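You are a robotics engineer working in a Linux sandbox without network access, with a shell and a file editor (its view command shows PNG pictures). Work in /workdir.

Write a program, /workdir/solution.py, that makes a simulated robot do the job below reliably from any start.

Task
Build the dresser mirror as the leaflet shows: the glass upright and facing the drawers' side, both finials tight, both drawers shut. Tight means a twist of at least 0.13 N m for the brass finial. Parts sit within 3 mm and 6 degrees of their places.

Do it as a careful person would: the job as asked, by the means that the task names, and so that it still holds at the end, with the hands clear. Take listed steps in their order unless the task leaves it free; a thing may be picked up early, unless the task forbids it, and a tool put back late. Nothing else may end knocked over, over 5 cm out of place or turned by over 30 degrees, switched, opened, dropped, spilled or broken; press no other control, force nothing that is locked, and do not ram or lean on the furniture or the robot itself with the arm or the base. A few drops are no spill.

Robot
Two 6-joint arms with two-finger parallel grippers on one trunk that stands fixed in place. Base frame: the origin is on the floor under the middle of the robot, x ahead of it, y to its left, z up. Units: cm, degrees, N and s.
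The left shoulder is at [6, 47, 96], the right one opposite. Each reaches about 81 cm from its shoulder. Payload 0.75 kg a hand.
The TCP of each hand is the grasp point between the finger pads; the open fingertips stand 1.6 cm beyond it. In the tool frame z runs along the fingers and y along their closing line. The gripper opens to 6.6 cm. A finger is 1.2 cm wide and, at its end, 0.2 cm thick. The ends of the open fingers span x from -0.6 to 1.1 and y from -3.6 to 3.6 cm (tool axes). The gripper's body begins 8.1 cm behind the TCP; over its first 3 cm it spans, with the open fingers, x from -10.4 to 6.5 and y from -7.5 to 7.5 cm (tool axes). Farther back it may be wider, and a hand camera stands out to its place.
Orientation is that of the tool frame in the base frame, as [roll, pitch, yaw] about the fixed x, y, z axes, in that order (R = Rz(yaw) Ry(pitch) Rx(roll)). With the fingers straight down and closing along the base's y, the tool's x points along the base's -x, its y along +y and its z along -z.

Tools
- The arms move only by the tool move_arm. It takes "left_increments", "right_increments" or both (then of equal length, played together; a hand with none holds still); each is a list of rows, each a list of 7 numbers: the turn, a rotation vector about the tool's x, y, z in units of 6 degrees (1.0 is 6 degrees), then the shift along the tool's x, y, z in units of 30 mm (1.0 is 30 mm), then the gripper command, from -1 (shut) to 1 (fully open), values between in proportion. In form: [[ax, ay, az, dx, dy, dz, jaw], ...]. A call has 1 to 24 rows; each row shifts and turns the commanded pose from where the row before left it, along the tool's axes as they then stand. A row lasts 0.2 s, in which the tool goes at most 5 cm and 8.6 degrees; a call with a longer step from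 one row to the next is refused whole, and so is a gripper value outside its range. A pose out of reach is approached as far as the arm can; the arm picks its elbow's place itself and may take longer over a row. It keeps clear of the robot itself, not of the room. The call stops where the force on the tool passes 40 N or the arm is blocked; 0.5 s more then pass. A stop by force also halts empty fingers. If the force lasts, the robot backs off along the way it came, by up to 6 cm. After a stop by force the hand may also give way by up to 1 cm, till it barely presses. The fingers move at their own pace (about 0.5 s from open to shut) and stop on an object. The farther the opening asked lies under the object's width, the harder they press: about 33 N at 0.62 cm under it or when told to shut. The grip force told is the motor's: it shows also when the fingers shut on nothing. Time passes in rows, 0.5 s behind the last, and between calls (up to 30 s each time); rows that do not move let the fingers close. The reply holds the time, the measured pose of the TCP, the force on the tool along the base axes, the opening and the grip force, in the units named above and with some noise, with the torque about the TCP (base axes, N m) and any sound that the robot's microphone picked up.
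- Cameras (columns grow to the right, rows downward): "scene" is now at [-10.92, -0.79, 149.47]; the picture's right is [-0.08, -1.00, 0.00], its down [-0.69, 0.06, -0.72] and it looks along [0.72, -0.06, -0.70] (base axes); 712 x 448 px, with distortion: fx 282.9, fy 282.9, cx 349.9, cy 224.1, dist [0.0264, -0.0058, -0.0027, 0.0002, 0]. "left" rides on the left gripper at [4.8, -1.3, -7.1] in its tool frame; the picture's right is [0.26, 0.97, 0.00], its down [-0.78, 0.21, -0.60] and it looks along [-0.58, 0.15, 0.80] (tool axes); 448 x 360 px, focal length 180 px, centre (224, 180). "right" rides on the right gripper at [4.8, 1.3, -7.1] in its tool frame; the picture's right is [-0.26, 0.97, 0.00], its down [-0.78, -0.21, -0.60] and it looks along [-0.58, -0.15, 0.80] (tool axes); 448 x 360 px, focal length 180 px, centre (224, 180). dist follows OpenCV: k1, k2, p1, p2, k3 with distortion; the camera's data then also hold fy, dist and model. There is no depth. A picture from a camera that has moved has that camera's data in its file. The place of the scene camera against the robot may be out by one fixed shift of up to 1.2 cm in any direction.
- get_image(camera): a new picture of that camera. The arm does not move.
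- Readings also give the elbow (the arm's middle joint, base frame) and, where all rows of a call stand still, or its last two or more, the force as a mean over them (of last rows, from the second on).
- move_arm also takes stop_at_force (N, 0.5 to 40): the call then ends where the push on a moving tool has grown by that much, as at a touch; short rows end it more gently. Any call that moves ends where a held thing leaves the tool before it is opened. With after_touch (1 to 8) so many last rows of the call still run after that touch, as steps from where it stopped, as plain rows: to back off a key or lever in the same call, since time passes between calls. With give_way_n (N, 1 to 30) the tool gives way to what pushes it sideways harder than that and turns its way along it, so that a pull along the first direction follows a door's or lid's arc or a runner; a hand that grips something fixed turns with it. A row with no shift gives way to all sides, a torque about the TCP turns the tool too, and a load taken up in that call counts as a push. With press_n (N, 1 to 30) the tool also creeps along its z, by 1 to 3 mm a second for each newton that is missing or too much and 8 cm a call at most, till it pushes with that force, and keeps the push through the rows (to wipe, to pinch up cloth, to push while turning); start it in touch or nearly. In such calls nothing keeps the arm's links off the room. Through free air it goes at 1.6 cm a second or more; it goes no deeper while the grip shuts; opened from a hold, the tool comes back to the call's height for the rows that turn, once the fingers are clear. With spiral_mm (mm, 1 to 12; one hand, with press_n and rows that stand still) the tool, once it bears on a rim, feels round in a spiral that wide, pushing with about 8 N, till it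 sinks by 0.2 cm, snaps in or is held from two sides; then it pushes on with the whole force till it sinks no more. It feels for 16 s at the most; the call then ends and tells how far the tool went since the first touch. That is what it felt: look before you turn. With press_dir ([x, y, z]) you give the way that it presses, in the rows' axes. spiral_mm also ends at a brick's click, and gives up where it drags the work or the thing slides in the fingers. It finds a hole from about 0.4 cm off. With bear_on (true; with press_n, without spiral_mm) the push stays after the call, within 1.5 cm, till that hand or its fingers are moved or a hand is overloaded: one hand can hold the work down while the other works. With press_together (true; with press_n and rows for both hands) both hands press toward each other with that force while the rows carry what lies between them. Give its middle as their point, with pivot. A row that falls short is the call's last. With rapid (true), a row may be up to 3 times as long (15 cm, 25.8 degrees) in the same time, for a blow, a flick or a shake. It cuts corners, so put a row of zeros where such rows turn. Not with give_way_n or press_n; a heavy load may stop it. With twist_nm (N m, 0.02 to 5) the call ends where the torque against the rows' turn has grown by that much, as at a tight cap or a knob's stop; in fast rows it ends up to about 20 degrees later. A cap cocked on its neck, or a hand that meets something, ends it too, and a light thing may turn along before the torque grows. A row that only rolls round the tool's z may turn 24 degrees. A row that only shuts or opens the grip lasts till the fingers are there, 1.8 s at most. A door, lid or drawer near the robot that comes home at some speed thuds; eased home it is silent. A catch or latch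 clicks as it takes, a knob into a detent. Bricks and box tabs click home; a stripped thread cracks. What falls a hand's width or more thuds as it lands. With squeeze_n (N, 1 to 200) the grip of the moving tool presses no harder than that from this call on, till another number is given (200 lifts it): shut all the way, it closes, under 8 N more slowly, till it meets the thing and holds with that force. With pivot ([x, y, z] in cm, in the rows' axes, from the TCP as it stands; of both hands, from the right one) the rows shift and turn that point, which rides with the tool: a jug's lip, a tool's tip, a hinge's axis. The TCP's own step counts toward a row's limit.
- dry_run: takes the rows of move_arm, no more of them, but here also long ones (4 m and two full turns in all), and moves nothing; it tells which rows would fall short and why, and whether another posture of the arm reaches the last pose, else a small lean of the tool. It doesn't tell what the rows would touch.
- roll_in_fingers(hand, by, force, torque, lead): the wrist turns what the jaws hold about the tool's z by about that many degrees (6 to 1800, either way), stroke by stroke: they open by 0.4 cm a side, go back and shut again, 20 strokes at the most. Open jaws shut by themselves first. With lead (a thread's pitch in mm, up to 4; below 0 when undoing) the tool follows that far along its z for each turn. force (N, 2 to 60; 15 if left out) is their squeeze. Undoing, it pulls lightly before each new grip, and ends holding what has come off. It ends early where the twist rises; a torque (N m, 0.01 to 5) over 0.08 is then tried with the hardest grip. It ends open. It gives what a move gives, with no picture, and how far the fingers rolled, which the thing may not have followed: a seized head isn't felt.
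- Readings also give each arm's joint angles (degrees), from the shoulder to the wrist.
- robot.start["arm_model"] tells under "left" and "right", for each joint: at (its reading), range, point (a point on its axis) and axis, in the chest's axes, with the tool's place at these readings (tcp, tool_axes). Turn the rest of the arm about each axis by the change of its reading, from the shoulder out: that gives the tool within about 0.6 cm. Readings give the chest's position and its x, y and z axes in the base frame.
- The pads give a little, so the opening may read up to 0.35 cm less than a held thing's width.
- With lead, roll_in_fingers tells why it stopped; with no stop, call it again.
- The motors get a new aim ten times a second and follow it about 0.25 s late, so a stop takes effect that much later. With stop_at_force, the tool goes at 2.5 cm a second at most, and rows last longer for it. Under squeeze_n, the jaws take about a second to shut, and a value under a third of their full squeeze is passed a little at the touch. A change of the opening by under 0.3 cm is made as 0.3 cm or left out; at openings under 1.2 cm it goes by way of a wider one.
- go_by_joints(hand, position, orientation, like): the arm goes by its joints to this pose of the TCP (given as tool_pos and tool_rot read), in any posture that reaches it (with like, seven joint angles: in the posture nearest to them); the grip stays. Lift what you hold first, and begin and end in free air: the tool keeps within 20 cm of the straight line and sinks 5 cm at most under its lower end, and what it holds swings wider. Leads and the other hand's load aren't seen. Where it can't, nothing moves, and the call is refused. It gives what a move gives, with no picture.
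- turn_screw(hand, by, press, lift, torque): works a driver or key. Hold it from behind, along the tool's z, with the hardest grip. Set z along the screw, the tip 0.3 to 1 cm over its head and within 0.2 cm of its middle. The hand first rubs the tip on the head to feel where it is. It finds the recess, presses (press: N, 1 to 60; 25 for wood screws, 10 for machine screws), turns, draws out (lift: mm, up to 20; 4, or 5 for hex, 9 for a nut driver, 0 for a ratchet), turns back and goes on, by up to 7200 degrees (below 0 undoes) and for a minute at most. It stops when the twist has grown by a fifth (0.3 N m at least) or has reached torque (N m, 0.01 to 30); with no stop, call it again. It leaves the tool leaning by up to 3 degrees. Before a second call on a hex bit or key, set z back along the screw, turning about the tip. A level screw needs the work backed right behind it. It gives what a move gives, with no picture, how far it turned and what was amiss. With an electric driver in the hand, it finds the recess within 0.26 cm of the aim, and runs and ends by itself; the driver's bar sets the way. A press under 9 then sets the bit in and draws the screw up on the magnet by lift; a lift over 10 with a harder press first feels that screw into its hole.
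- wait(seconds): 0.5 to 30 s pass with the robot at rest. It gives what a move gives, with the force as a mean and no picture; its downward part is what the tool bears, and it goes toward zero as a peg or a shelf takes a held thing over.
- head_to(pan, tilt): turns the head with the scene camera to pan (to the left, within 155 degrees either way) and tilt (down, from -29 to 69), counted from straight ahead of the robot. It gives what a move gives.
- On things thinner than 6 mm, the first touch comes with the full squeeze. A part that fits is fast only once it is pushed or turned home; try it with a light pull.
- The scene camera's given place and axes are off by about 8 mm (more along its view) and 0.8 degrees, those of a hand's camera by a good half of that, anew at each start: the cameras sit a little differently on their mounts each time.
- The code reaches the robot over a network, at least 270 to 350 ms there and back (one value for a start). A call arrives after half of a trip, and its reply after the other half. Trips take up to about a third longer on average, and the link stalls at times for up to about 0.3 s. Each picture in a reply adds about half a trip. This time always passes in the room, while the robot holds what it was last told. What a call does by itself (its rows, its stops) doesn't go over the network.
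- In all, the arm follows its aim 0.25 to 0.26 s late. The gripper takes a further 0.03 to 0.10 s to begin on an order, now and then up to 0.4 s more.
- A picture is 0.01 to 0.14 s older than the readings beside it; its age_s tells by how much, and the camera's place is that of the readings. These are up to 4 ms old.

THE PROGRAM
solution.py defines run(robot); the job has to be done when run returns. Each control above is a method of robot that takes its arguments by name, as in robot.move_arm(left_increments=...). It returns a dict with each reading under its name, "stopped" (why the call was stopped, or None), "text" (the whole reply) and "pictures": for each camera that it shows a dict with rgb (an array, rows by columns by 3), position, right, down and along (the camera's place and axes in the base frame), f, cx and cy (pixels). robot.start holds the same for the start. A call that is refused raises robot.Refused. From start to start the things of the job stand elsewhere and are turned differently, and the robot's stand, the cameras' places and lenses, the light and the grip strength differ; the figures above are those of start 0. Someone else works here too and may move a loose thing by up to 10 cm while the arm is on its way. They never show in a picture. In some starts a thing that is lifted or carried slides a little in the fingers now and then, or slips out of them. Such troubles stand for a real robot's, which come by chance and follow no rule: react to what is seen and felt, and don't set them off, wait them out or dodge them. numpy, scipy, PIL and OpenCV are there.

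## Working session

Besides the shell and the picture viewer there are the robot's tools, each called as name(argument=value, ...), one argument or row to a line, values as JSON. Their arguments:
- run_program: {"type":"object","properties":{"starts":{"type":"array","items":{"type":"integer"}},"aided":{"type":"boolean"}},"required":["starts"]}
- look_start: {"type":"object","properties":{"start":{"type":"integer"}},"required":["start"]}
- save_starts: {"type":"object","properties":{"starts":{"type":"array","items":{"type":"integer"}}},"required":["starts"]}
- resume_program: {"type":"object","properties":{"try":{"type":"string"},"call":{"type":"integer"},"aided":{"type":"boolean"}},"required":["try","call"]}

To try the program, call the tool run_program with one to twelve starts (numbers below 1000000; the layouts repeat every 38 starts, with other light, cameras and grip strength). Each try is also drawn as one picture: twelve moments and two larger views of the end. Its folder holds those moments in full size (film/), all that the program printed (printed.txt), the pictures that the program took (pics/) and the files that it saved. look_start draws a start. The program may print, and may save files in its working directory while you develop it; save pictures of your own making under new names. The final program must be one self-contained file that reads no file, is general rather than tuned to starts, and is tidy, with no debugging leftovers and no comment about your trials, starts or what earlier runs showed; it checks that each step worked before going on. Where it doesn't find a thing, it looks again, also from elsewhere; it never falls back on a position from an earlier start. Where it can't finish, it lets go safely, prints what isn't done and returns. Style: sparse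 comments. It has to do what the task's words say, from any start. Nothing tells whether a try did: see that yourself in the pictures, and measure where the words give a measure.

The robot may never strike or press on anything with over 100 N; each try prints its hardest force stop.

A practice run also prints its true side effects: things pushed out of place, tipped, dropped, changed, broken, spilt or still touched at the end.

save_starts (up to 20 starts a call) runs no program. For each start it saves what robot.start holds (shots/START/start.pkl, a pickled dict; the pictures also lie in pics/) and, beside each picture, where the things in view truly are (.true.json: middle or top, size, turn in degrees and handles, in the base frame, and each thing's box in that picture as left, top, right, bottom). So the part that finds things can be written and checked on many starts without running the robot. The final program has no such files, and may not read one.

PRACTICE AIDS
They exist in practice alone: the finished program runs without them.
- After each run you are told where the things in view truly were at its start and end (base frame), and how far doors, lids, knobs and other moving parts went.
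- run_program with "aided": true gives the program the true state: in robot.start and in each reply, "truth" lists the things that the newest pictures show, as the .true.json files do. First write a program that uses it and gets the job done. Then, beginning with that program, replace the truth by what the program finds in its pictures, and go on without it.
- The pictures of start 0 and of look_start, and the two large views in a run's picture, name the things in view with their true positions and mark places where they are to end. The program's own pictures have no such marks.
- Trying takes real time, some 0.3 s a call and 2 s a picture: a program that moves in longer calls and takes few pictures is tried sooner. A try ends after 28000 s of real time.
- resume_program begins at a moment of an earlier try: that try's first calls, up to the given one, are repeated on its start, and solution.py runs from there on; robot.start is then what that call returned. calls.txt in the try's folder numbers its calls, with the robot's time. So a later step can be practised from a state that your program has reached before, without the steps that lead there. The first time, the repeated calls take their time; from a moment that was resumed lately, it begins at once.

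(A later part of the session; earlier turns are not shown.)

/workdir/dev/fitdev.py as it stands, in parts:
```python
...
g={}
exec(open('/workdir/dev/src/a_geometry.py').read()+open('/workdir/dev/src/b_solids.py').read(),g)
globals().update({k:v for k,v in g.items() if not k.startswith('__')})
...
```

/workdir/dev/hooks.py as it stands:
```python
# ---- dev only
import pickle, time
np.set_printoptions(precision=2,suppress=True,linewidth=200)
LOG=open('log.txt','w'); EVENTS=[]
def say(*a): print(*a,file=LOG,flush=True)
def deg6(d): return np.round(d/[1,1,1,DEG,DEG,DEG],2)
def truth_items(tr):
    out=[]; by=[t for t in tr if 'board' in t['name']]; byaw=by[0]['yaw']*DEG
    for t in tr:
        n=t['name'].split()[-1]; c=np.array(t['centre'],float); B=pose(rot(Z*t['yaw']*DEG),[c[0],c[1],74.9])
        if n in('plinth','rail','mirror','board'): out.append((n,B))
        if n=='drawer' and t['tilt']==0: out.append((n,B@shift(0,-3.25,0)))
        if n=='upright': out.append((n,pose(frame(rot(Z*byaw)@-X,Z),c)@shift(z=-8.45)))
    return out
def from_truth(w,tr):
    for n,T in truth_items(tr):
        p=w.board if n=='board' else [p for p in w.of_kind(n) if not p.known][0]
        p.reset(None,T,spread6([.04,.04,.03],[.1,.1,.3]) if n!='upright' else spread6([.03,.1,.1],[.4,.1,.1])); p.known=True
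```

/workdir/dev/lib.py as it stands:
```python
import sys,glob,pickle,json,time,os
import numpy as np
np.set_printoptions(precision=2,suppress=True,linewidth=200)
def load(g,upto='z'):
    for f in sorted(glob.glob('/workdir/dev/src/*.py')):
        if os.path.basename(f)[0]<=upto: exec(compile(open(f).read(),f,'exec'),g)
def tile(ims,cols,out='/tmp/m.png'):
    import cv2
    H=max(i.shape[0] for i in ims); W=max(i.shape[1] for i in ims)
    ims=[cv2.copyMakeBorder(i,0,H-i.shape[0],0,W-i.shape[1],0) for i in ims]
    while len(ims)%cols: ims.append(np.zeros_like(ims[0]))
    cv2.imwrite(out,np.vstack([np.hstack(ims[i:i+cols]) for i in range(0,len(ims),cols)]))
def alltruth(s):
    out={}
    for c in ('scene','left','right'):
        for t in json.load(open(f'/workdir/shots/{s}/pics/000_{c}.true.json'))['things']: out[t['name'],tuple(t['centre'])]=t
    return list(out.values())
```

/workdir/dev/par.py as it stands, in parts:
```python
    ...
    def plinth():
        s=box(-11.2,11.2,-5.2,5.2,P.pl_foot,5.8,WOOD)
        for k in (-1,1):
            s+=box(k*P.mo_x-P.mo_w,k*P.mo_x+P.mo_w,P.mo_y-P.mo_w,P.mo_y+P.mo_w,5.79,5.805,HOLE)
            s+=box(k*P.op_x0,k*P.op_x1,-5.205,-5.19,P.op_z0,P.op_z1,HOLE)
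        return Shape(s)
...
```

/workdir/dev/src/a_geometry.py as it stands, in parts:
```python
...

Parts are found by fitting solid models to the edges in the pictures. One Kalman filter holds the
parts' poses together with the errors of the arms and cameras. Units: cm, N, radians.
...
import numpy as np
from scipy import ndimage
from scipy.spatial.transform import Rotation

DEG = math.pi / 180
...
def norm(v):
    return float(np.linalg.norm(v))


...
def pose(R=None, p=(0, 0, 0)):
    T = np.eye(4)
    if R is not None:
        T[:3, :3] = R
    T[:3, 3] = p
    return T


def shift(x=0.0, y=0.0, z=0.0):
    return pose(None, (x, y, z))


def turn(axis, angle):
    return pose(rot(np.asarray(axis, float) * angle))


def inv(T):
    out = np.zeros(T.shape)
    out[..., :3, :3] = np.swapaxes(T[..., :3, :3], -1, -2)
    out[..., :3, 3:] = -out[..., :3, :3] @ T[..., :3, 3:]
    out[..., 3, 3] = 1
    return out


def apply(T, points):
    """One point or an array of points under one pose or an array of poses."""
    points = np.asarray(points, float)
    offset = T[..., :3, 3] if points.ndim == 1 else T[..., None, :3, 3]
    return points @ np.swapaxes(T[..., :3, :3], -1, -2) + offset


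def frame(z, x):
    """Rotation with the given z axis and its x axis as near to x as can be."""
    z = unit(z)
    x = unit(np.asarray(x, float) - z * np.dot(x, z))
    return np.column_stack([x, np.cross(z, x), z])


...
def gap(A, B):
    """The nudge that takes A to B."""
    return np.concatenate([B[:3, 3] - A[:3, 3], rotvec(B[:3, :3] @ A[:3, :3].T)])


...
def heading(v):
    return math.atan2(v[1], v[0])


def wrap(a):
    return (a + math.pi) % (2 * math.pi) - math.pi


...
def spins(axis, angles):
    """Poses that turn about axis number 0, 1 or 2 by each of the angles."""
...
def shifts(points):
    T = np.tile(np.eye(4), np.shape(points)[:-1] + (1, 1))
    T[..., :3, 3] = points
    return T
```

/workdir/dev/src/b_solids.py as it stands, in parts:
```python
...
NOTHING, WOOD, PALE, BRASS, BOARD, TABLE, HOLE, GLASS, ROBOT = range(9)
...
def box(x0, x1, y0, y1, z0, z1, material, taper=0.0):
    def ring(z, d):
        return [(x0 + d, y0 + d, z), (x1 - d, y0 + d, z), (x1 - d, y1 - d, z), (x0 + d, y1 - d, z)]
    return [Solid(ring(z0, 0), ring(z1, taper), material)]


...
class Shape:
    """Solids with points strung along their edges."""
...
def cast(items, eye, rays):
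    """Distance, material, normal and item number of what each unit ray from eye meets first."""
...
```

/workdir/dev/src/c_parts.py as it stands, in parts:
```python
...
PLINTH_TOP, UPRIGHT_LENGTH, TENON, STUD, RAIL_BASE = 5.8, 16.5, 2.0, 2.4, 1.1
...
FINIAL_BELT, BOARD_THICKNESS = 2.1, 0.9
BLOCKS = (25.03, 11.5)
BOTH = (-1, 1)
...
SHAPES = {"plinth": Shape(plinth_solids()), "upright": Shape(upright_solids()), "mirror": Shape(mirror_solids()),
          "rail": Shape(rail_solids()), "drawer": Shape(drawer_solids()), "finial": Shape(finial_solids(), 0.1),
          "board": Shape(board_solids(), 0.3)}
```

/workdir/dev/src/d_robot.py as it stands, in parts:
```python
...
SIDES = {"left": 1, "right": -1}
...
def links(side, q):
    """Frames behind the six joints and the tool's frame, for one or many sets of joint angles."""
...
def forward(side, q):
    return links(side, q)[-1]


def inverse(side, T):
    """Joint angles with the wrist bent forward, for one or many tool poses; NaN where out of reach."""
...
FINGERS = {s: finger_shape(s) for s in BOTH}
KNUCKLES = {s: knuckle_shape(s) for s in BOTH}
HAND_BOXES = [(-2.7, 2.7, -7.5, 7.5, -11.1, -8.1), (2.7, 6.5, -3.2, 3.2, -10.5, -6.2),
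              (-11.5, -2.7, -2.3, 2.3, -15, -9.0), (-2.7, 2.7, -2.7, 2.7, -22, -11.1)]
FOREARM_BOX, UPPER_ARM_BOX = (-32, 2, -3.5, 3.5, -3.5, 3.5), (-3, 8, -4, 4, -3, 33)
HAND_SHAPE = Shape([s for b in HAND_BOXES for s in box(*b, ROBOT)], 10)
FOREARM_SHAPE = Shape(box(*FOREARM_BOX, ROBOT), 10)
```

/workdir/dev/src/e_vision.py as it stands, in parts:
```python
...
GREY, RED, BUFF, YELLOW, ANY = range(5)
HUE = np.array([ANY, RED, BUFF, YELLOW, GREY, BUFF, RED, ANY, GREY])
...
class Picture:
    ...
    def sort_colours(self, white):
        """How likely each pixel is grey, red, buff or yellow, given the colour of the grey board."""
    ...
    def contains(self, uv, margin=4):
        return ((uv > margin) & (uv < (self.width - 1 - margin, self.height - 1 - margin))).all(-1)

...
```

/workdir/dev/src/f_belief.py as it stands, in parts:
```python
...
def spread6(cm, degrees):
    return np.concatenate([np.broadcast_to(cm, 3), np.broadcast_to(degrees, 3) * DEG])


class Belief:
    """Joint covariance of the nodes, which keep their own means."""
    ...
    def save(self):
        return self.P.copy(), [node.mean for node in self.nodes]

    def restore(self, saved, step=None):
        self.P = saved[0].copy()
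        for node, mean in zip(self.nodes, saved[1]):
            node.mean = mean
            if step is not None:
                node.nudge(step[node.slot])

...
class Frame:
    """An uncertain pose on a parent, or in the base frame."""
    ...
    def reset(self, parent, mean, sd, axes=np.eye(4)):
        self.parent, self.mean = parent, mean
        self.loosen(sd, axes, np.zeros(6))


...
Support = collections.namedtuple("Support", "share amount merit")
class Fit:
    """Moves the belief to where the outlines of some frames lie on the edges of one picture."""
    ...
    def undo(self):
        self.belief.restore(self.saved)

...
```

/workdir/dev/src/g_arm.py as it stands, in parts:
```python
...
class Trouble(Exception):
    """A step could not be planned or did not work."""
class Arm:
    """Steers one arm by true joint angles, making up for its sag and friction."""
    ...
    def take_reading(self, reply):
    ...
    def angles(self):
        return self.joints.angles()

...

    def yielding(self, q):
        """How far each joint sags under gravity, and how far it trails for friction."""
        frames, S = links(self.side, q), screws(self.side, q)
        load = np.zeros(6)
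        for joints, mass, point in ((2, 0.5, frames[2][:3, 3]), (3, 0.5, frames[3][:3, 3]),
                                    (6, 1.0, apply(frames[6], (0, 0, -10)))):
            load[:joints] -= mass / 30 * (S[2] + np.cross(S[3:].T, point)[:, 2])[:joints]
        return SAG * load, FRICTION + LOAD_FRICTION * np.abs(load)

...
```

View /tmp/m.png

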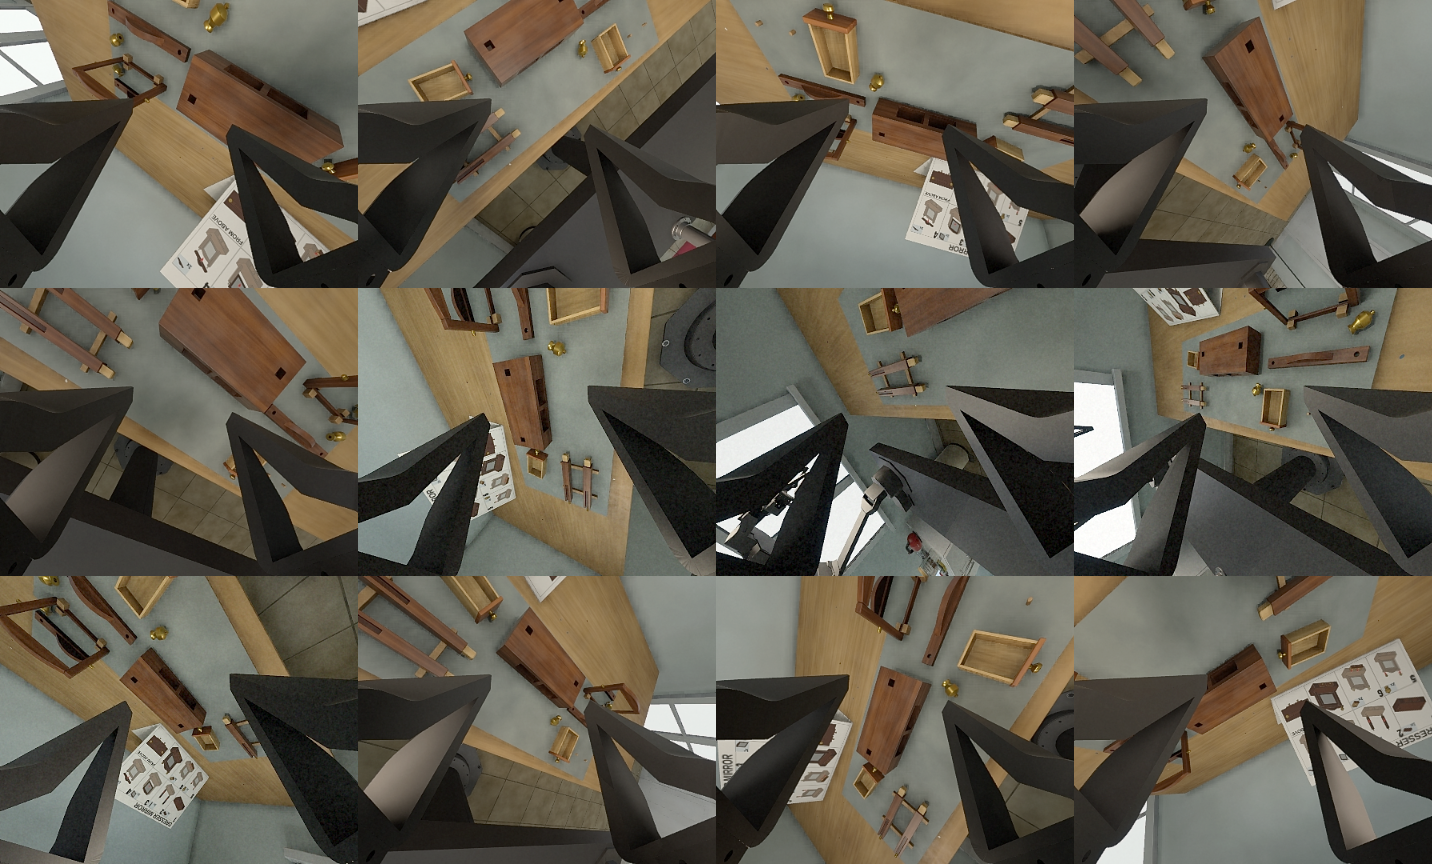

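```bash
cd /workdir/dev; cat > src/h_space.py <<'E'
# ---------------------------------------------------------------- room to move

FINGER_SPANS = [(-0.15, 0.92, 0, 0.3, 1.1, 1.9), (-0.45, 1.08, 0, 0.62, 0.3, 1.1), (-0.8, 1.28, 0, 1.07, -0.7, 0.3),
                (-1.3, 1.55, 0.1, 1.7, -2, -0.7), (-1.9, 1.9, 0.25, 2.45, -3.5, -2), (-2.6, 2.7, 0.35, 3, -8.1, -3.5)]
SAFE_LOWER, SAFE_UPPER = np.radians([[-150, -90, 24, -165, 12, -167], [150, 66, 165, 165, 121, 167]])
LEVERS = np.array([55, 55, 45, 15, 22, 10])
REST = np.radians([-5, -25, 110, 0, 85, 0])
TRANSIT_GAP = 2.0


def boxes(spans, margin=0.0):
    """Poses of the middles, and half sizes, of boxes given as x0, x1, y0, y1, z0, z1."""
    spans = np.reshape(spans, (-1, 3, 2))
    return shifts(spans.mean(2)), np.abs(spans[..., 1] - spans[..., 0]) / 2 + margin


def boxes_of(shape, margin=0.0):
    return boxes([np.column_stack([s.corners.min(0), s.corners.max(0)]) for s in shape.solids if s.material != HOLE],
                 margin)


def moved(T, group, margin=0.0):
    return T[..., None, :, :] @ group[0], group[1] + margin


def joined(groups):
    return np.concatenate([g[0] for g in groups], axis=-3), np.concatenate([g[1] for g in groups])


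FINGER_BOXES = {s: boxes(np.array(FINGER_SPANS) * (1, 1, s, s, 1, 1)) for s in BOTH}
PALM, FOREARM_HULL, UPPER_ARM_HULL = boxes(HAND_BOXES, 0.5), boxes(FOREARM_BOX, 1), boxes(UPPER_ARM_BOX, 1)
PLATFORM = boxes([-40, 19, -70, 70, 0, 85])


def hand_boxes(T, opening):
    return joined([moved(T @ shifts(np.multiply.outer(opening, Y) * s / 2), FINGER_BOXES[s]) for s in BOTH]
                  + [moved(T, PALM)])


def arm_boxes(side, q, opening):
    frames = links(side, q)
    return joined([hand_boxes(frames[6], opening), moved(frames[3], FOREARM_HULL), moved(frames[1], UPPER_ARM_HULL)])


def separation(M, a, b):
    """Widest gap along a separating axis between boxes of half sizes a, placed at M, and boxes b at the origin."""
    R, t, span = M[:, :3, :3], M[:, :3, 3], np.abs(M[:, :3, :3])
    gaps = [np.abs(t) - b - np.einsum("nij,nj->ni", span, a),
            np.abs(np.einsum("ni,nij->nj", t, R)) - a - np.einsum("ni,nij->nj", b, span)]
    for i, j, k in ((0, 1, 2), (1, 2, 0), (2, 0, 1)):
        across = (np.abs(t[:, k, None] * R[:, j] - t[:, j, None] * R[:, k])
                  - b[:, j, None] * span[:, k] - b[:, k, None] * span[:, j]
                  - a[:, (1, 2, 0)] * span[:, i][:, (2, 0, 1)] - a[:, (2, 0, 1)] * span[:, i][:, (1, 2, 0)])
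        gaps.append((across - 1e-3) / np.sqrt(np.maximum(1 - R[:, i] ** 2, 1e-9)))
    return np.hstack(gaps).max(1)


def clearance(moving, fixed, cap=TRANSIT_GAP + 0.5):
    """Least gap to the fixed boxes for each placing of the moving ones, up to cap; negative where they overlap."""
    (A, a), (B, b) = moving, fixed
    shape, A, to_b = A.shape[:-3], A.reshape(-1, len(a), 4, 4), inv(B)
    least = np.full(len(A), float(cap))
    for first in range(0, len(A), 200):
        local = A[first:first + 200, :, :3, 3] @ to_b[:, :3, :3].reshape(-1, 3).T + to_b[:, :3, 3].ravel()
        outside = np.maximum(np.abs(local.reshape(-1, len(a), len(b), 3)) - b, 0)
        n, m, k = np.nonzero(np.einsum("...i,...i", outside, outside) < (np.linalg.norm(a, axis=1)[:, None] + cap) ** 2)
        np.minimum.at(least, first + n, separation(to_b[k] @ A[first + n, m], a[m], b[k]))
    return least.reshape(shape)


def strain(q):
    """How awkward the postures are; infinite where they are out of bounds."""
    room = np.nan_to_num(np.minimum(q - SAFE_LOWER, SAFE_UPPER - q), nan=-1) / DEG
    cost = (np.maximum(1 - room / (20, 12, 25, 40, 20, 15), 0) ** 2).sum(-1)
    return np.where(room.min(-1) >= 0, cost, np.inf)


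def travel(a, b):
    return np.linalg.norm((a - b) * LEVERS, axis=-1)


def route(arm, goal, fixed):
    """Corners of a free way through joint space from where the arm is."""
    side, start, rng = arm.side, arm.angles(), arm.world.rng
    ends = np.array([start, goal])
    raised = [inverse(side, shift(z=h) @ forward(side, ends)) for h in (4, 10, 18)]
    drawn_back = [ends + np.radians([0, -a, b, 0, 0, 0]) for a, b in ((12, 0), (25, 10), (40, 35))]
    scattered = start + rng.random((40, 6)) * (goal - start) + np.radians(rng.normal((0, -20, 10, 0, 0, 0), 20, (40, 6)))
    nodes = np.vstack([*raised, *drawn_back, REST, scattered])
    nodes = nodes[np.isfinite(strain(nodes))]
    nodes = np.vstack([ends, nodes[clearance(arm.hull(nodes), fixed) >= TRANSIT_GAP]])
    tight = clearance(arm.hull(ends), fixed)
    lengths, free = travel(nodes[:, None], nodes) + 8, set()

    def is_free(a, b):
        q = np.linspace(nodes[a], nodes[b], math.ceil(lengths[a, b] / 1.5))
        needed = np.minimum((tight - 0.25 + 0.12 * travel(q[:, None], ends)).min(1), TRANSIT_GAP)
        return (clearance(arm.hull(q), fixed) >= needed).all()

    while True:
        toward_goal = csgraph.dijkstra(lengths, indices=1, return_predecessors=True)[1]
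        if toward_goal[0] < 0:
            raise Trouble(f"the {arm.name} arm has no free way")
        way = [0]
        while way[-1] != 1:
            way.append(toward_goal[way[-1]])
        for a, b in zip(way, way[1:]):
            if (a, b) not in free and not is_free(a, b):
                lengths[a, b] = lengths[b, a] = np.inf
                break
            free.add((a, b))
        else:
            return nodes[way]


def viewpoint(arm, points, distance, fixed, slope=65, unlike=()):
    """Joint angles from which the arm's camera sees the points, if possible not along the given directions."""
    centre, mount = points.mean(0), arm.camera.mean
    gaze = inv(pose(frame(mount[:3, :3] @ (0, -0.42, 1), X), mount[:3, 3]))
    azimuth, dip, roll, far = [a.ravel() for a in np.meshgrid(
        np.arange(0, 360, 22.5) * DEG, np.radians([20, 35, 50, 65, 80]), np.arange(0, 360, 45) * DEG, (1, 1.3, 1.7))]
    eyes = shift(*centre) @ spins(2, azimuth) @ spins(1, 90 * DEG + dip) @ shifts(np.outer(-far * distance, Z))
    q = inverse(arm.side, eyes @ spins(2, roll) @ gaze)
    cost = strain(q) + np.nan_to_num(travel(q, arm.angles())) / 150 + ((dip / DEG - slope) / 35) ** 2 + 2 * np.log(far)
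    for direction in unlike:
        cost += 3 * np.abs(eyes[:, :3, 2] @ direction) ** 4
    order = np.argsort(cost)[:min(400, np.isfinite(cost).sum())]
    order = order[clearance(arm.hull(q[order]), fixed) >= TRANSIT_GAP][:40]
    if not len(order):
        raise Trouble(f"the {arm.name} arm has no place to look from")
    items = arm.world.placed(without=arm)[1]
    for i in order:
        rays = points - eyes[i, :3, 3]
        length = np.linalg.norm(rays, axis=1)
        cost[i] += 5 * np.mean(cast(items, eyes[i, :3, 3], rays / length[:, None])[0] < length - 1.8)
    return q[order[cost[order].argmin()]]


E
python3 - <<'E'
p='/workdir/dev/src/a_geometry.py'; s=open(p).read()
s=s.replace("from scipy import ndimage\n","from scipy import ndimage\nfrom scipy.sparse import csgraph\n")
open(p,'w').write(s)
p='/workdir/dev/src/g_arm.py'; s=open(p).read()
s=s.replace('''    def yielding(self, q):''','''    def hull(self, q):
        """Boxes round the arm and what it holds, at one or many sets of joint angles."""
        groups = [arm_boxes(self.side, q, max(self.opening, self.jaw))]
        if self.held:
            groups.append(moved(forward(self.side, q) @ self.held.mean, self.held.boxes))
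        return joined(groups)

    def yielding(self, q):''')
open(p,'w').write(s)
E
cat > src/i_world.py <<'E'
# ---------------------------------------------------------------- the scene

TABLE_SPAN, LEAFLET_SPAN = (-82, 77, -20.4, 60, -4, -BOARD_THICKNESS), (-58, 5, 23, 48, -1, 27)
TABLE_SHAPE = Shape(box(*TABLE_SPAN, TABLE), 50)
BOARD_HEIGHT = 74.9


class Part(Frame):
    def __init__(self, belief, kind):
        super().__init__(belief, None, np.eye(4), np.zeros(6))
        self.kind, self.shape, self.boxes = kind, SHAPES[kind], boxes_of(SHAPES[kind])
        self.centre = (self.shape.low + self.shape.high) / 2
        self.known = self.fitted = self.seen = False

    def middle(self):
        return apply(self.pose(), self.centre)

    def hull(self, margin=0.0):
        return moved(self.pose(), self.boxes, margin)

    def landmarks(self):
        return apply(self.pose(), [s.centre for s in self.shape.solids])


class World:
    """The robot's readings and pictures, and all that follows from them."""

    def __init__(self, robot):
        self.robot, self.belief, self.rng = robot, Belief(), np.random.default_rng(0)
        self.arms = [Arm(self, name) for name in SIDES]
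        self.head = Frame(self.belief, None, np.eye(4), spread6((0.7, 0.7, 1.0), 0.7))
        self.head_told = np.eye(4)
        self.board = Part(self.belief, "board")
        kinds = ["plinth", "mirror", "upright", "upright", "rail", "drawer", "drawer", "finial", "finial"]
        self.parts = [Part(self.belief, kind) for kind in kinds]
        self.plinth, self.mirror, self.rail = self.parts[0], self.parts[1], self.parts[4]
        self.white = {}
        for arm in self.arms:
            arm.take_reading(robot.start)

    def call(self, name, **arguments):
        reply = getattr(self.robot, name)(**arguments)
        for arm in self.arms:
            if arm.name + "_tool_pos" in reply:
                arm.take_reading(reply)
        return reply

    def of_kind(self, kind):
        return [p for p in self.parts if p.kind == kind]

    def known(self):
        return [p for p in [self.board] + self.parts if p.known]

    def other(self, arm):
        return self.arms[arm is self.arms[0]]

    def obstacles(self, arm=None, but=()):
        """Boxes of the furniture and the parts; given an arm, without what it holds and with the other arm."""
        groups = [PLATFORM] + [p.hull() for p in self.known() if p not in but and not (arm and p is arm.held)]
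        if self.board.known:
            groups.append(moved(self.board.pose(), boxes([TABLE_SPAN, LEAFLET_SPAN])))
        if arm:
            other = self.other(arm)
            groups.append(moved(np.eye(4), other.hull(other.angles()), 1.5))
        return joined(groups)

    def placed(self, without=None):
        """All that pictures can show: the frames, and beside them their shapes with poses."""
        pairs = [(p, (p.shape, p.pose())) for p in self.known()]
        if self.board.known:
            pairs.append((None, (TABLE_SHAPE, self.board.pose())))
        for arm in self.arms:
            if arm is not without:
                frames = links(arm.side, arm.angles())
                pairs += [(None, (HAND_SHAPE, frames[6])), (None, (FOREARM_SHAPE, frames[3]))]
                for s, finger in arm.fingers.items():
                    T = frames[6] @ finger.mean
                    pairs += [(finger, (FINGERS[s], T)), (None, (KNUCKLES[s], T))]
        return tuple(map(list, zip(*pairs)))

    def shoot(self, arm=None):
        """A new picture from that arm's camera, or from the head's."""
        name = arm.name if arm else "scene"
        picture = Picture(self.call("get_image", camera=name)["pictures"][name])
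        picture.camera = arm.camera if arm else self.head
        if not arm:
            self.head.mean = picture.told @ inv(self.head_told) @ self.head.mean
            self.head_told = picture.told
        self.balance(picture)
        return picture

    def balance(self, picture):
        """Sorts the picture's colours, with the board as the measure of grey."""
        C = picture.camera.pose()
        uv = np.mgrid[6:picture.width:12, 6:picture.height:12].reshape(2, -1).T
        material = cast(self.placed()[1], C[:3, 3], picture.rays(C, uv))[1]
        colours = picture.smooth[picture.pixels(uv[material == BOARD])]
        white = self.white.get(picture.camera, np.array([101.0, 105.0, 95.0]))
        tint = np.log((colours + 4) / white)
        colours = colours[np.ptp(tint, axis=1) < 0.25]
        if len(colours) >= 30:
            white = self.white[picture.camera] = np.median(colours, axis=0)
        picture.sort_colours(white)

    def fit(self, picture, frames):
        return Fit(picture, picture.camera, self.placed, frames)

    def absorb(self, picture):
        """Updates the belief from all known parts in the picture; returns how well it bears out each."""
        frames, support = self.known(), {}
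        while True:
            fit = self.fit(picture, frames)
            poor = [f for f, s in fit.support.items() if s.share < 0.5]
            if not poor:
                return {**support, **fit.support}
            fit.undo()
            worst = min(poor, key=lambda f: fit.support[f].share)
            frames.remove(worst)
            support[worst] = fit.support[worst]


E
cat > src/j_find.py <<'E'
# ---------------------------------------------------------------- finding things

def resting(kind, *turns):
    """The shape turned about x or y by so many degrees, set down on z = 0 with its middle over the origin."""
    shape, poses = SHAPES[kind], []
    for steps in turns:
        T = np.eye(4)
        for axis, degrees in zip((X, Y, X), steps):
            T = turn(axis, degrees * DEG) @ T
        middle = apply(T, (shape.low + shape.high) / 2)
        poses.append(shift(-middle[0], -middle[1], -apply(T, shape.corners)[:, 2].min()) @ T)
    return np.array(poses)


RESTS = {"plinth": shift(z=-0.16) @ shift(z=0.16)[None],
         "upright": resting("upright", (0, -90), (0, 90), (90, 0), (-90, 0)),
         "mirror": resting("mirror", (0, 0), (-90, 0), (90, 0)),
         "rail": resting("rail", (0, 0), (103, 0)),
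         "drawer": resting("drawer", (0, 0), (183, 0), (0, 90, -3), (0, -90, -3), (-90, 0)),
         "finial": resting("finial", (0, -90), (0, 0))}
FIXTURES = {"mirror": [shift(*BLOCKS)],
            "upright": [shift(-15.85, y, 1.9) @ turn(Y, -90 * DEG) for y in (-5, -11)]}
RIMMED_BOARD = Shape(box(-37, 37, -16, 16, -1, 0, BOARD) + box(-45, 45, -20, 23, -1.1, -1, TABLE), 50)


class Skin:
    """Points spread over what can be seen of a shape, with their normals and hues."""

    def __init__(self, shape, count=260):
        rng, hits, shots = np.random.default_rng(0), [], 60
        centre, radius = (shape.low + shape.high) / 2, norm(shape.high - shape.low) / 2
        for R in Rotation.random(shots, random_state=0).as_matrix():
            rays = np.column_stack([rng.uniform(-0.01, 0.01, (150, 2)), np.ones(150)]) @ R.T
            eye = centre - 100 * radius * R[:, 2]
            depth, material, normal, _ = cast([(shape, np.eye(4))], eye, rays)
            hits.append(np.column_stack([eye + depth[:, None] * rays, normal, HUE[material]])[material != NOTHING])
        hits = rng.permutation(np.vstack(hits))
        self.area = 16 * radius ** 2 * len(hits) / (150 * shots) / count
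        self.points, self.normals, self.hues = hits[:count, :3], hits[:count, 3:6], hits[:count, 6].astype(int)


SKINS = {kind: Skin(RIMMED_BOARD, 900) if kind == "board" else Skin(shape) for kind, shape in SHAPES.items()}


class Leftover:
    """The colours in a picture that the known things do not account for."""

    def __init__(self, world, picture):
        self.picture, self.camera = picture, picture.camera.pose()
        uv = np.mgrid[1:picture.height + 1:3, 1:picture.width + 1:3][::-1]
        depth, material = [a.reshape(uv.shape[1:]) for a in
                           cast(world.placed()[1], self.camera[:3, 3], picture.rays(self.camera, uv.reshape(2, -1).T))[:2]]
        self.depth = np.kron(depth, np.ones((3, 3)))
        self.gain = picture.hues - 0.5
        self.gain[ANY] = 0
        for hue in (RED, BUFF, YELLOW):
            expected = cv2.dilate(np.kron(HUE[material] == hue, np.ones((3, 3), np.uint8)), np.ones((4, 4)))
            self.gain[hue][(expected[:picture.height, :picture.width] > 0) & (self.gain[hue] > 0)] = 0

    def score(self, skin, poses):
        """Pixels of the right hue, less those of a wrong one, that a shape would cover at each pose."""
        local = inv(self.camera) @ poses
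        points, normals = apply(local, skin.points), skin.normals @ np.swapaxes(local[:, :3, :3], 1, 2)
        depth = np.maximum(points[..., 2], 1)
        uv = points[..., :2] / depth[..., None] * self.picture.f + self.picture.centre
        pixels = self.picture.pixels(uv)
        size = np.maximum(-np.einsum("nki,nki->nk", points, normals), 0) * self.picture.f ** 2 / depth ** 3
        seen = self.picture.contains(uv, 0) & (depth > 1) & (np.linalg.norm(points, axis=2) < self.depth[pixels] + 1)
        return 2 * skin.area * (size * seen * self.gain[(skin.hues, *pixels)]).sum(1)


def climb(score, states, widths, rng, keep):
    """Hill climbing from the best of the states; returns them from the best down, with their scores."""
    states = states[np.argsort(-score(states))[:keep]]
    for scale in (1, 0.7, 0.5, 0.3, 0.2, 0.1):
        trials = states[:, None] + scale * np.asarray(widths) * rng.normal(size=(len(states), 14, len(widths)))
        trials[:, 0] = states
        scores = score(trials.reshape(-1, len(widths))).reshape(len(states), -1)
        states = trials[np.arange(len(states)), scores.argmax(1)]
    order = np.argsort(-scores.max(1))
    return states[order], scores.max(1)[order]


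def ground_poses(states):
    """Poses on a level from x, y, z and heading."""
    return shifts(states[..., :3]) @ spins(2, states[..., 3])


def find_board(world, picture):
    leftover, board = Leftover(world, picture), world.board
    states = world.rng.uniform((30, -40, BOARD_HEIGHT, -115 * DEG), (75, 40, BOARD_HEIGHT, -65 * DEG), (1500, 4))
    best = climb(lambda s: leftover.score(SKINS["board"], ground_poses(s)), states, (2, 3, 0, 0.06), world.rng, 12)[0][0]
    board.reset(None, ground_poses(best), spread6((1.2, 1.2, 0.3), (0.1, 0.1, 1.5)))
    board.known = True
    world.balance(picture)
    fit = world.fit(picture, [board])
    board.known = board in fit.support and fit.support[board].share > 0.6
    if not board.known:
        fit.undo()
    return board.known


def level(world, points):
    """Height in the board's frame of what bears a thing at these places of that frame."""
    on_board = (np.abs(points[..., :2]) < (37, 16)).all(-1)
    height = np.where(on_board, 0, -BOARD_THICKNESS)
    if world.plinth.known:
        local = apply(inv(world.plinth.pose()) @ world.board.pose(), points[..., :3] * (1, 1, 0))
        height = np.where((np.abs(local[..., :2]) < (11.2, 5.2)).all(-1), PLINTH_TOP, height)
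    return height


def likely_places(world, part, leftovers, rest, near):
    """A few distinct states, in the board's frame, where the part at that rest covers colours left over."""
    skin, B, rng = SKINS[part.kind], world.board.pose(), world.rng
    hue = YELLOW if part.kind == "finial" else RED
    marks, seeds = apply(rest, skin.points[skin.hues == hue]), []
    for leftover in leftovers:
        uv = np.argwhere(leftover.gain[hue] > 0.2)[:, ::-1]
        if len(uv):
            C, yaw = inv(B) @ leftover.camera, rng.uniform(-math.pi, math.pi, 1200)
            rays = leftover.picture.rays(C, rng.choice(uv, 1200))
            mark = (spins(2, yaw)[:, :3, :3] @ rng.choice(marks, 1200)[..., None])[..., 0]
            mark[::8, 2] += PLINTH_TOP
            spots = C[:3, 3] + rays * ((mark[:, 2] - C[2, 3]) / np.minimum(rays[:, 2], -0.01))[:, None] - mark
            seeds.append(np.column_stack([spots, yaw]))
    states = np.vstack(seeds or [np.zeros((0, 4))])
    ok = (np.abs(states[:, :2] - (0, 2)) < (62, 22)).all(1)
    if near is not None:
        ok &= np.linalg.norm(states[:, :2] - apply(inv(B), near)[:2], axis=1) < 18
    if not ok.any():
        return []

    def score(s):
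        s[:, 2] = level(world, s)
        return sum(leftover.score(skin, B @ ground_poses(s) @ rest) for leftover in leftovers)

    size = norm(part.shape.high - part.shape.low)
    states, scores = climb(score, states[ok], (0.3 + size / 25, 0.3 + size / 25, 0, 0.1 + 1.5 / size), rng, 50)
    states[:, 2], distinct = level(world, states), []
    for state in states[scores > max(0.35 * scores[0], 8)]:
        if all(norm(state[:2] - s[:2]) > 1 + size / 10 or abs(math.sin(state[3] - s[3])) > 0.4 for s in distinct):
            distinct.append(state)
    return distinct[:3]


def try_place(world, part, T, doubt, pictures):
    """Puts the part at T on the board and fits it to the pictures; returns their support for it."""
    middle = apply(T, part.centre)
    part.reset(world.board, T, doubt, inv(T) @ shift(*middle))
    part.known, supports = True, []
    for picture in pictures:
        supports += world.fit(picture, [part]).support.values()
    shares, amounts, merits = np.reshape(supports, (-1, 3)).T
    return Support(shares @ amounts / max(amounts.sum(), 1), amounts.sum(), merits.sum())


FLAT, ASKEW = spread6((0.4, 0.4, 0.03), (0.2, 0.2, 4)), spread6((0.5, 0.5, 0.5), (7, 7, 5))


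def find(world, part, pictures, near=None):
    """Searches pictures that were all taken from where the cameras are now."""
    part.known, saved, trials = False, world.belief.save(), []
    leftovers = [Leftover(world, picture) for picture in pictures]

    def consider(poses, doubt):
        for T in poses:
            support = try_place(world, part, T, doubt, pictures)
            colour = sum(leftover.score(SKINS[part.kind], part.pose()[None])[0] for leftover in leftovers)
            world.belief.restore(saved)
            part.known = False
            trials.append((support.merit * (colour > 8 and support.amount > 15), support.share, T, doubt))
        trials.sort(key=lambda t: -t[0])
        return bool(trials) and trials[0][0] > 0 and trials[0][1] > 0.8

    def ends_swapped(states, rest):
        return [ground_poses(s + (0, 0, 0, a)) @ rest for s in states for a in (0, math.pi)[:1 + (part.kind != "rail")]]

    if not consider(FIXTURES.get(part.kind, []), FLAT):
        for i, rest in enumerate(RESTS[part.kind]):
            good = consider(ends_swapped(likely_places(world, part, leftovers, rest, near), rest), FLAT)
            if good and i == 0 and not part.seen:
                break
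        else:
            consider([t[2] for t in trials[:3]], ASKEW)
    world.trials = trials
    if trials and trials[0][0] > 0 and trials[0][1] > 0.68:
        try_place(world, part, *trials[0][2:], pictures)
        part.seen = True
    return part.known


E
cat > /tmp/t2.py <<'E'
import sys; sys.path.insert(0,'/workdir/dev')
from lib import *
load(globals())
exec(open('/workdir/dev/hooks.py').read().replace("LOG=open('log.txt','w')","LOG=sys.stdout"))
class Rb:
    def __init__(s,st): s.start=st
    def get_image(s,camera): return {'pictures':s.start['pictures']}
for s in map(int,sys.argv[1:]):
    st=pickle.load(open(f'/workdir/shots/{s}/start.pkl','rb')); w=World(Rb(st)); t0=time.time()
    pics=[w.shoot(a) for a in w.arms]+[w.shoot()]
    for a,p in zip(w.arms,pics): w.fit(p,list(a.fingers.values()))
    ok=find_board(w,pics[2]); tr=alltruth(s); items=truth_items(tr)
    B=[T for n,T in items if n=='board'][0]
    out=f'{s} board {ok} {deg6(gap(B,w.board.pose()))[[0,1,5]]}'
    for p in pics[:2]: w.balance(p); w.absorb(p); w.balance(p)
    for part in w.parts:
        if not find(w,part,pics): out+=f' | {part.kind} MISSING {[(round(t[0]),round(t[1],2)) for t in w.trials[:1]]}'; continue
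        sh=w.trials[0][1]; m=apply(B@inv(w.board.pose()),part.middle())
        cs=[t for t in tr if t['name'].split()[-1]==part.kind]; t=min(cs,key=lambda t:norm(m-t['centre'])); e=norm(m-t['centre'])
        dy=wrap(heading(part.pose()[:3,0])-t['yaw']*DEG)/DEG if part.kind not in('finial','upright') else 0
        if part.kind=='rail': dy=(dy+90)%180-90
        out+=f' | {part.kind[:2]} {sh:.2f}'+(f' BAD {e:.1f} {dy:.0f}' if e>.7 or abs(dy)>6 else '')
    print(out,f'{time.time()-t0:.0f}s',flush=True)
E
OMP_NUM_THREADS=1 python3 /tmp/t2.py 0 1 2 3 4 5 & OMP_NUM_THREADS=1 python3 /tmp/t2.py 6 7 8 9 10 11; wait
```

```text
6 board True [0.43 0.98 0.11] | pl 0.89 | mi 0.93 | up 0.86 | up 0.87 | ra 0.99 | dr 0.93 | dr 0.98 | fi 0.88 | fi 0.81 8s
0 board True [-1.36 -0.85  0.02] | pl 0.95 | mi 0.97 | up 0.88 | up 0.92 | ra 0.94 | dr 0.82 | drawer MISSING [(0, np.float64(0.15))] | fi 0.81 | fi 0.81 12s
7 board True [-0.1  -1.58  0.02] | pl 0.80 | mi 0.88 | up 0.96 | up 0.94 | ra 0.97 | dr 0.89 | dr 0.88 | fi 0.83 | fi 0.85 9s
1 board True [-0.53  0.13  0.29] | pl 0.80 | mi 0.91 | up 0.93 | up 0.93 | ra 0.98 | dr 0.83 | dr 0.98 | fi 0.92 | finial MISSING [(11, np.float64(0.63))] 10s
8 board True [ 1.46 -0.78 -0.51] | pl 0.75 | mi 0.95 | up 0.91 BAD 0.9 0 | up 0.88 | ra 0.96 | dr 0.84 | dr 0.99 | fi 0.92 | fi 0.83 9s
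9 board True [ 1.29 -0.91 -1.39] | pl 0.79 | mi 0.97 | up 0.93 | up 0.94 | ra 0.98 | dr 0.92 | drawer MISSING [(0, np.float64(0.16))] | fi 0.78 | fi 0.80 14s
10 board True [ 1.23  0.47 -0.71] | pl 0.84 | mi 0.94 | up 0.88 | up 0.88 | ra 0.97 | dr 0.93 | dr 0.87 | fi 0.85 | fi 0.86 8s
2 board True [ 0.72 -1.02 -0.35] | pl 0.75 | mi 0.87 | upright MISSING [(225, np.float64(0.65))] | up 0.73 BAD 46.3 0 | rail MISSING [(85, np.float64(0.55))] | dr 0.77 | dr 0.94 | fi 0.81 | fi 0.80 27s
11 board True [ 1.87 -0.87 -0.01] | pl 0.84 | mi 0.90 | up 0.90 | up 0.96 | ra 0.99 | dr 0.91 | dr 0.90 BAD 0.3 178 | fi 0.86 | fi 0.88 14s
3 board True [-1.65 -0.01  0.44] | pl 0.87 | mi 0.88 | up 0.87 | up 0.90 | ra 0.94 | drawer MISSING [(28, np.float64(0.63))] | drawer MISSING [(0, np.float64(0.18))] | fi 0.80 | fi 0.93 18s
4 board True [-0.5  -0.63  0.25] | pl 0.86 | mi 0.96 | up 0.94 | up 0.94 | ra 0.95 | dr 0.88 | dr 0.84 | fi 0.89 | fi 0.95 8s
5 board True [ 0.07 -0.32 -0.37] | pl 0.84 | mi 0.93 BAD 1.0 -1 | up 0.82 | up 0.86 | ra 0.89 | dr 0.78 | dr 0.90 | fi 0.81 | fi 0.77 17s
```

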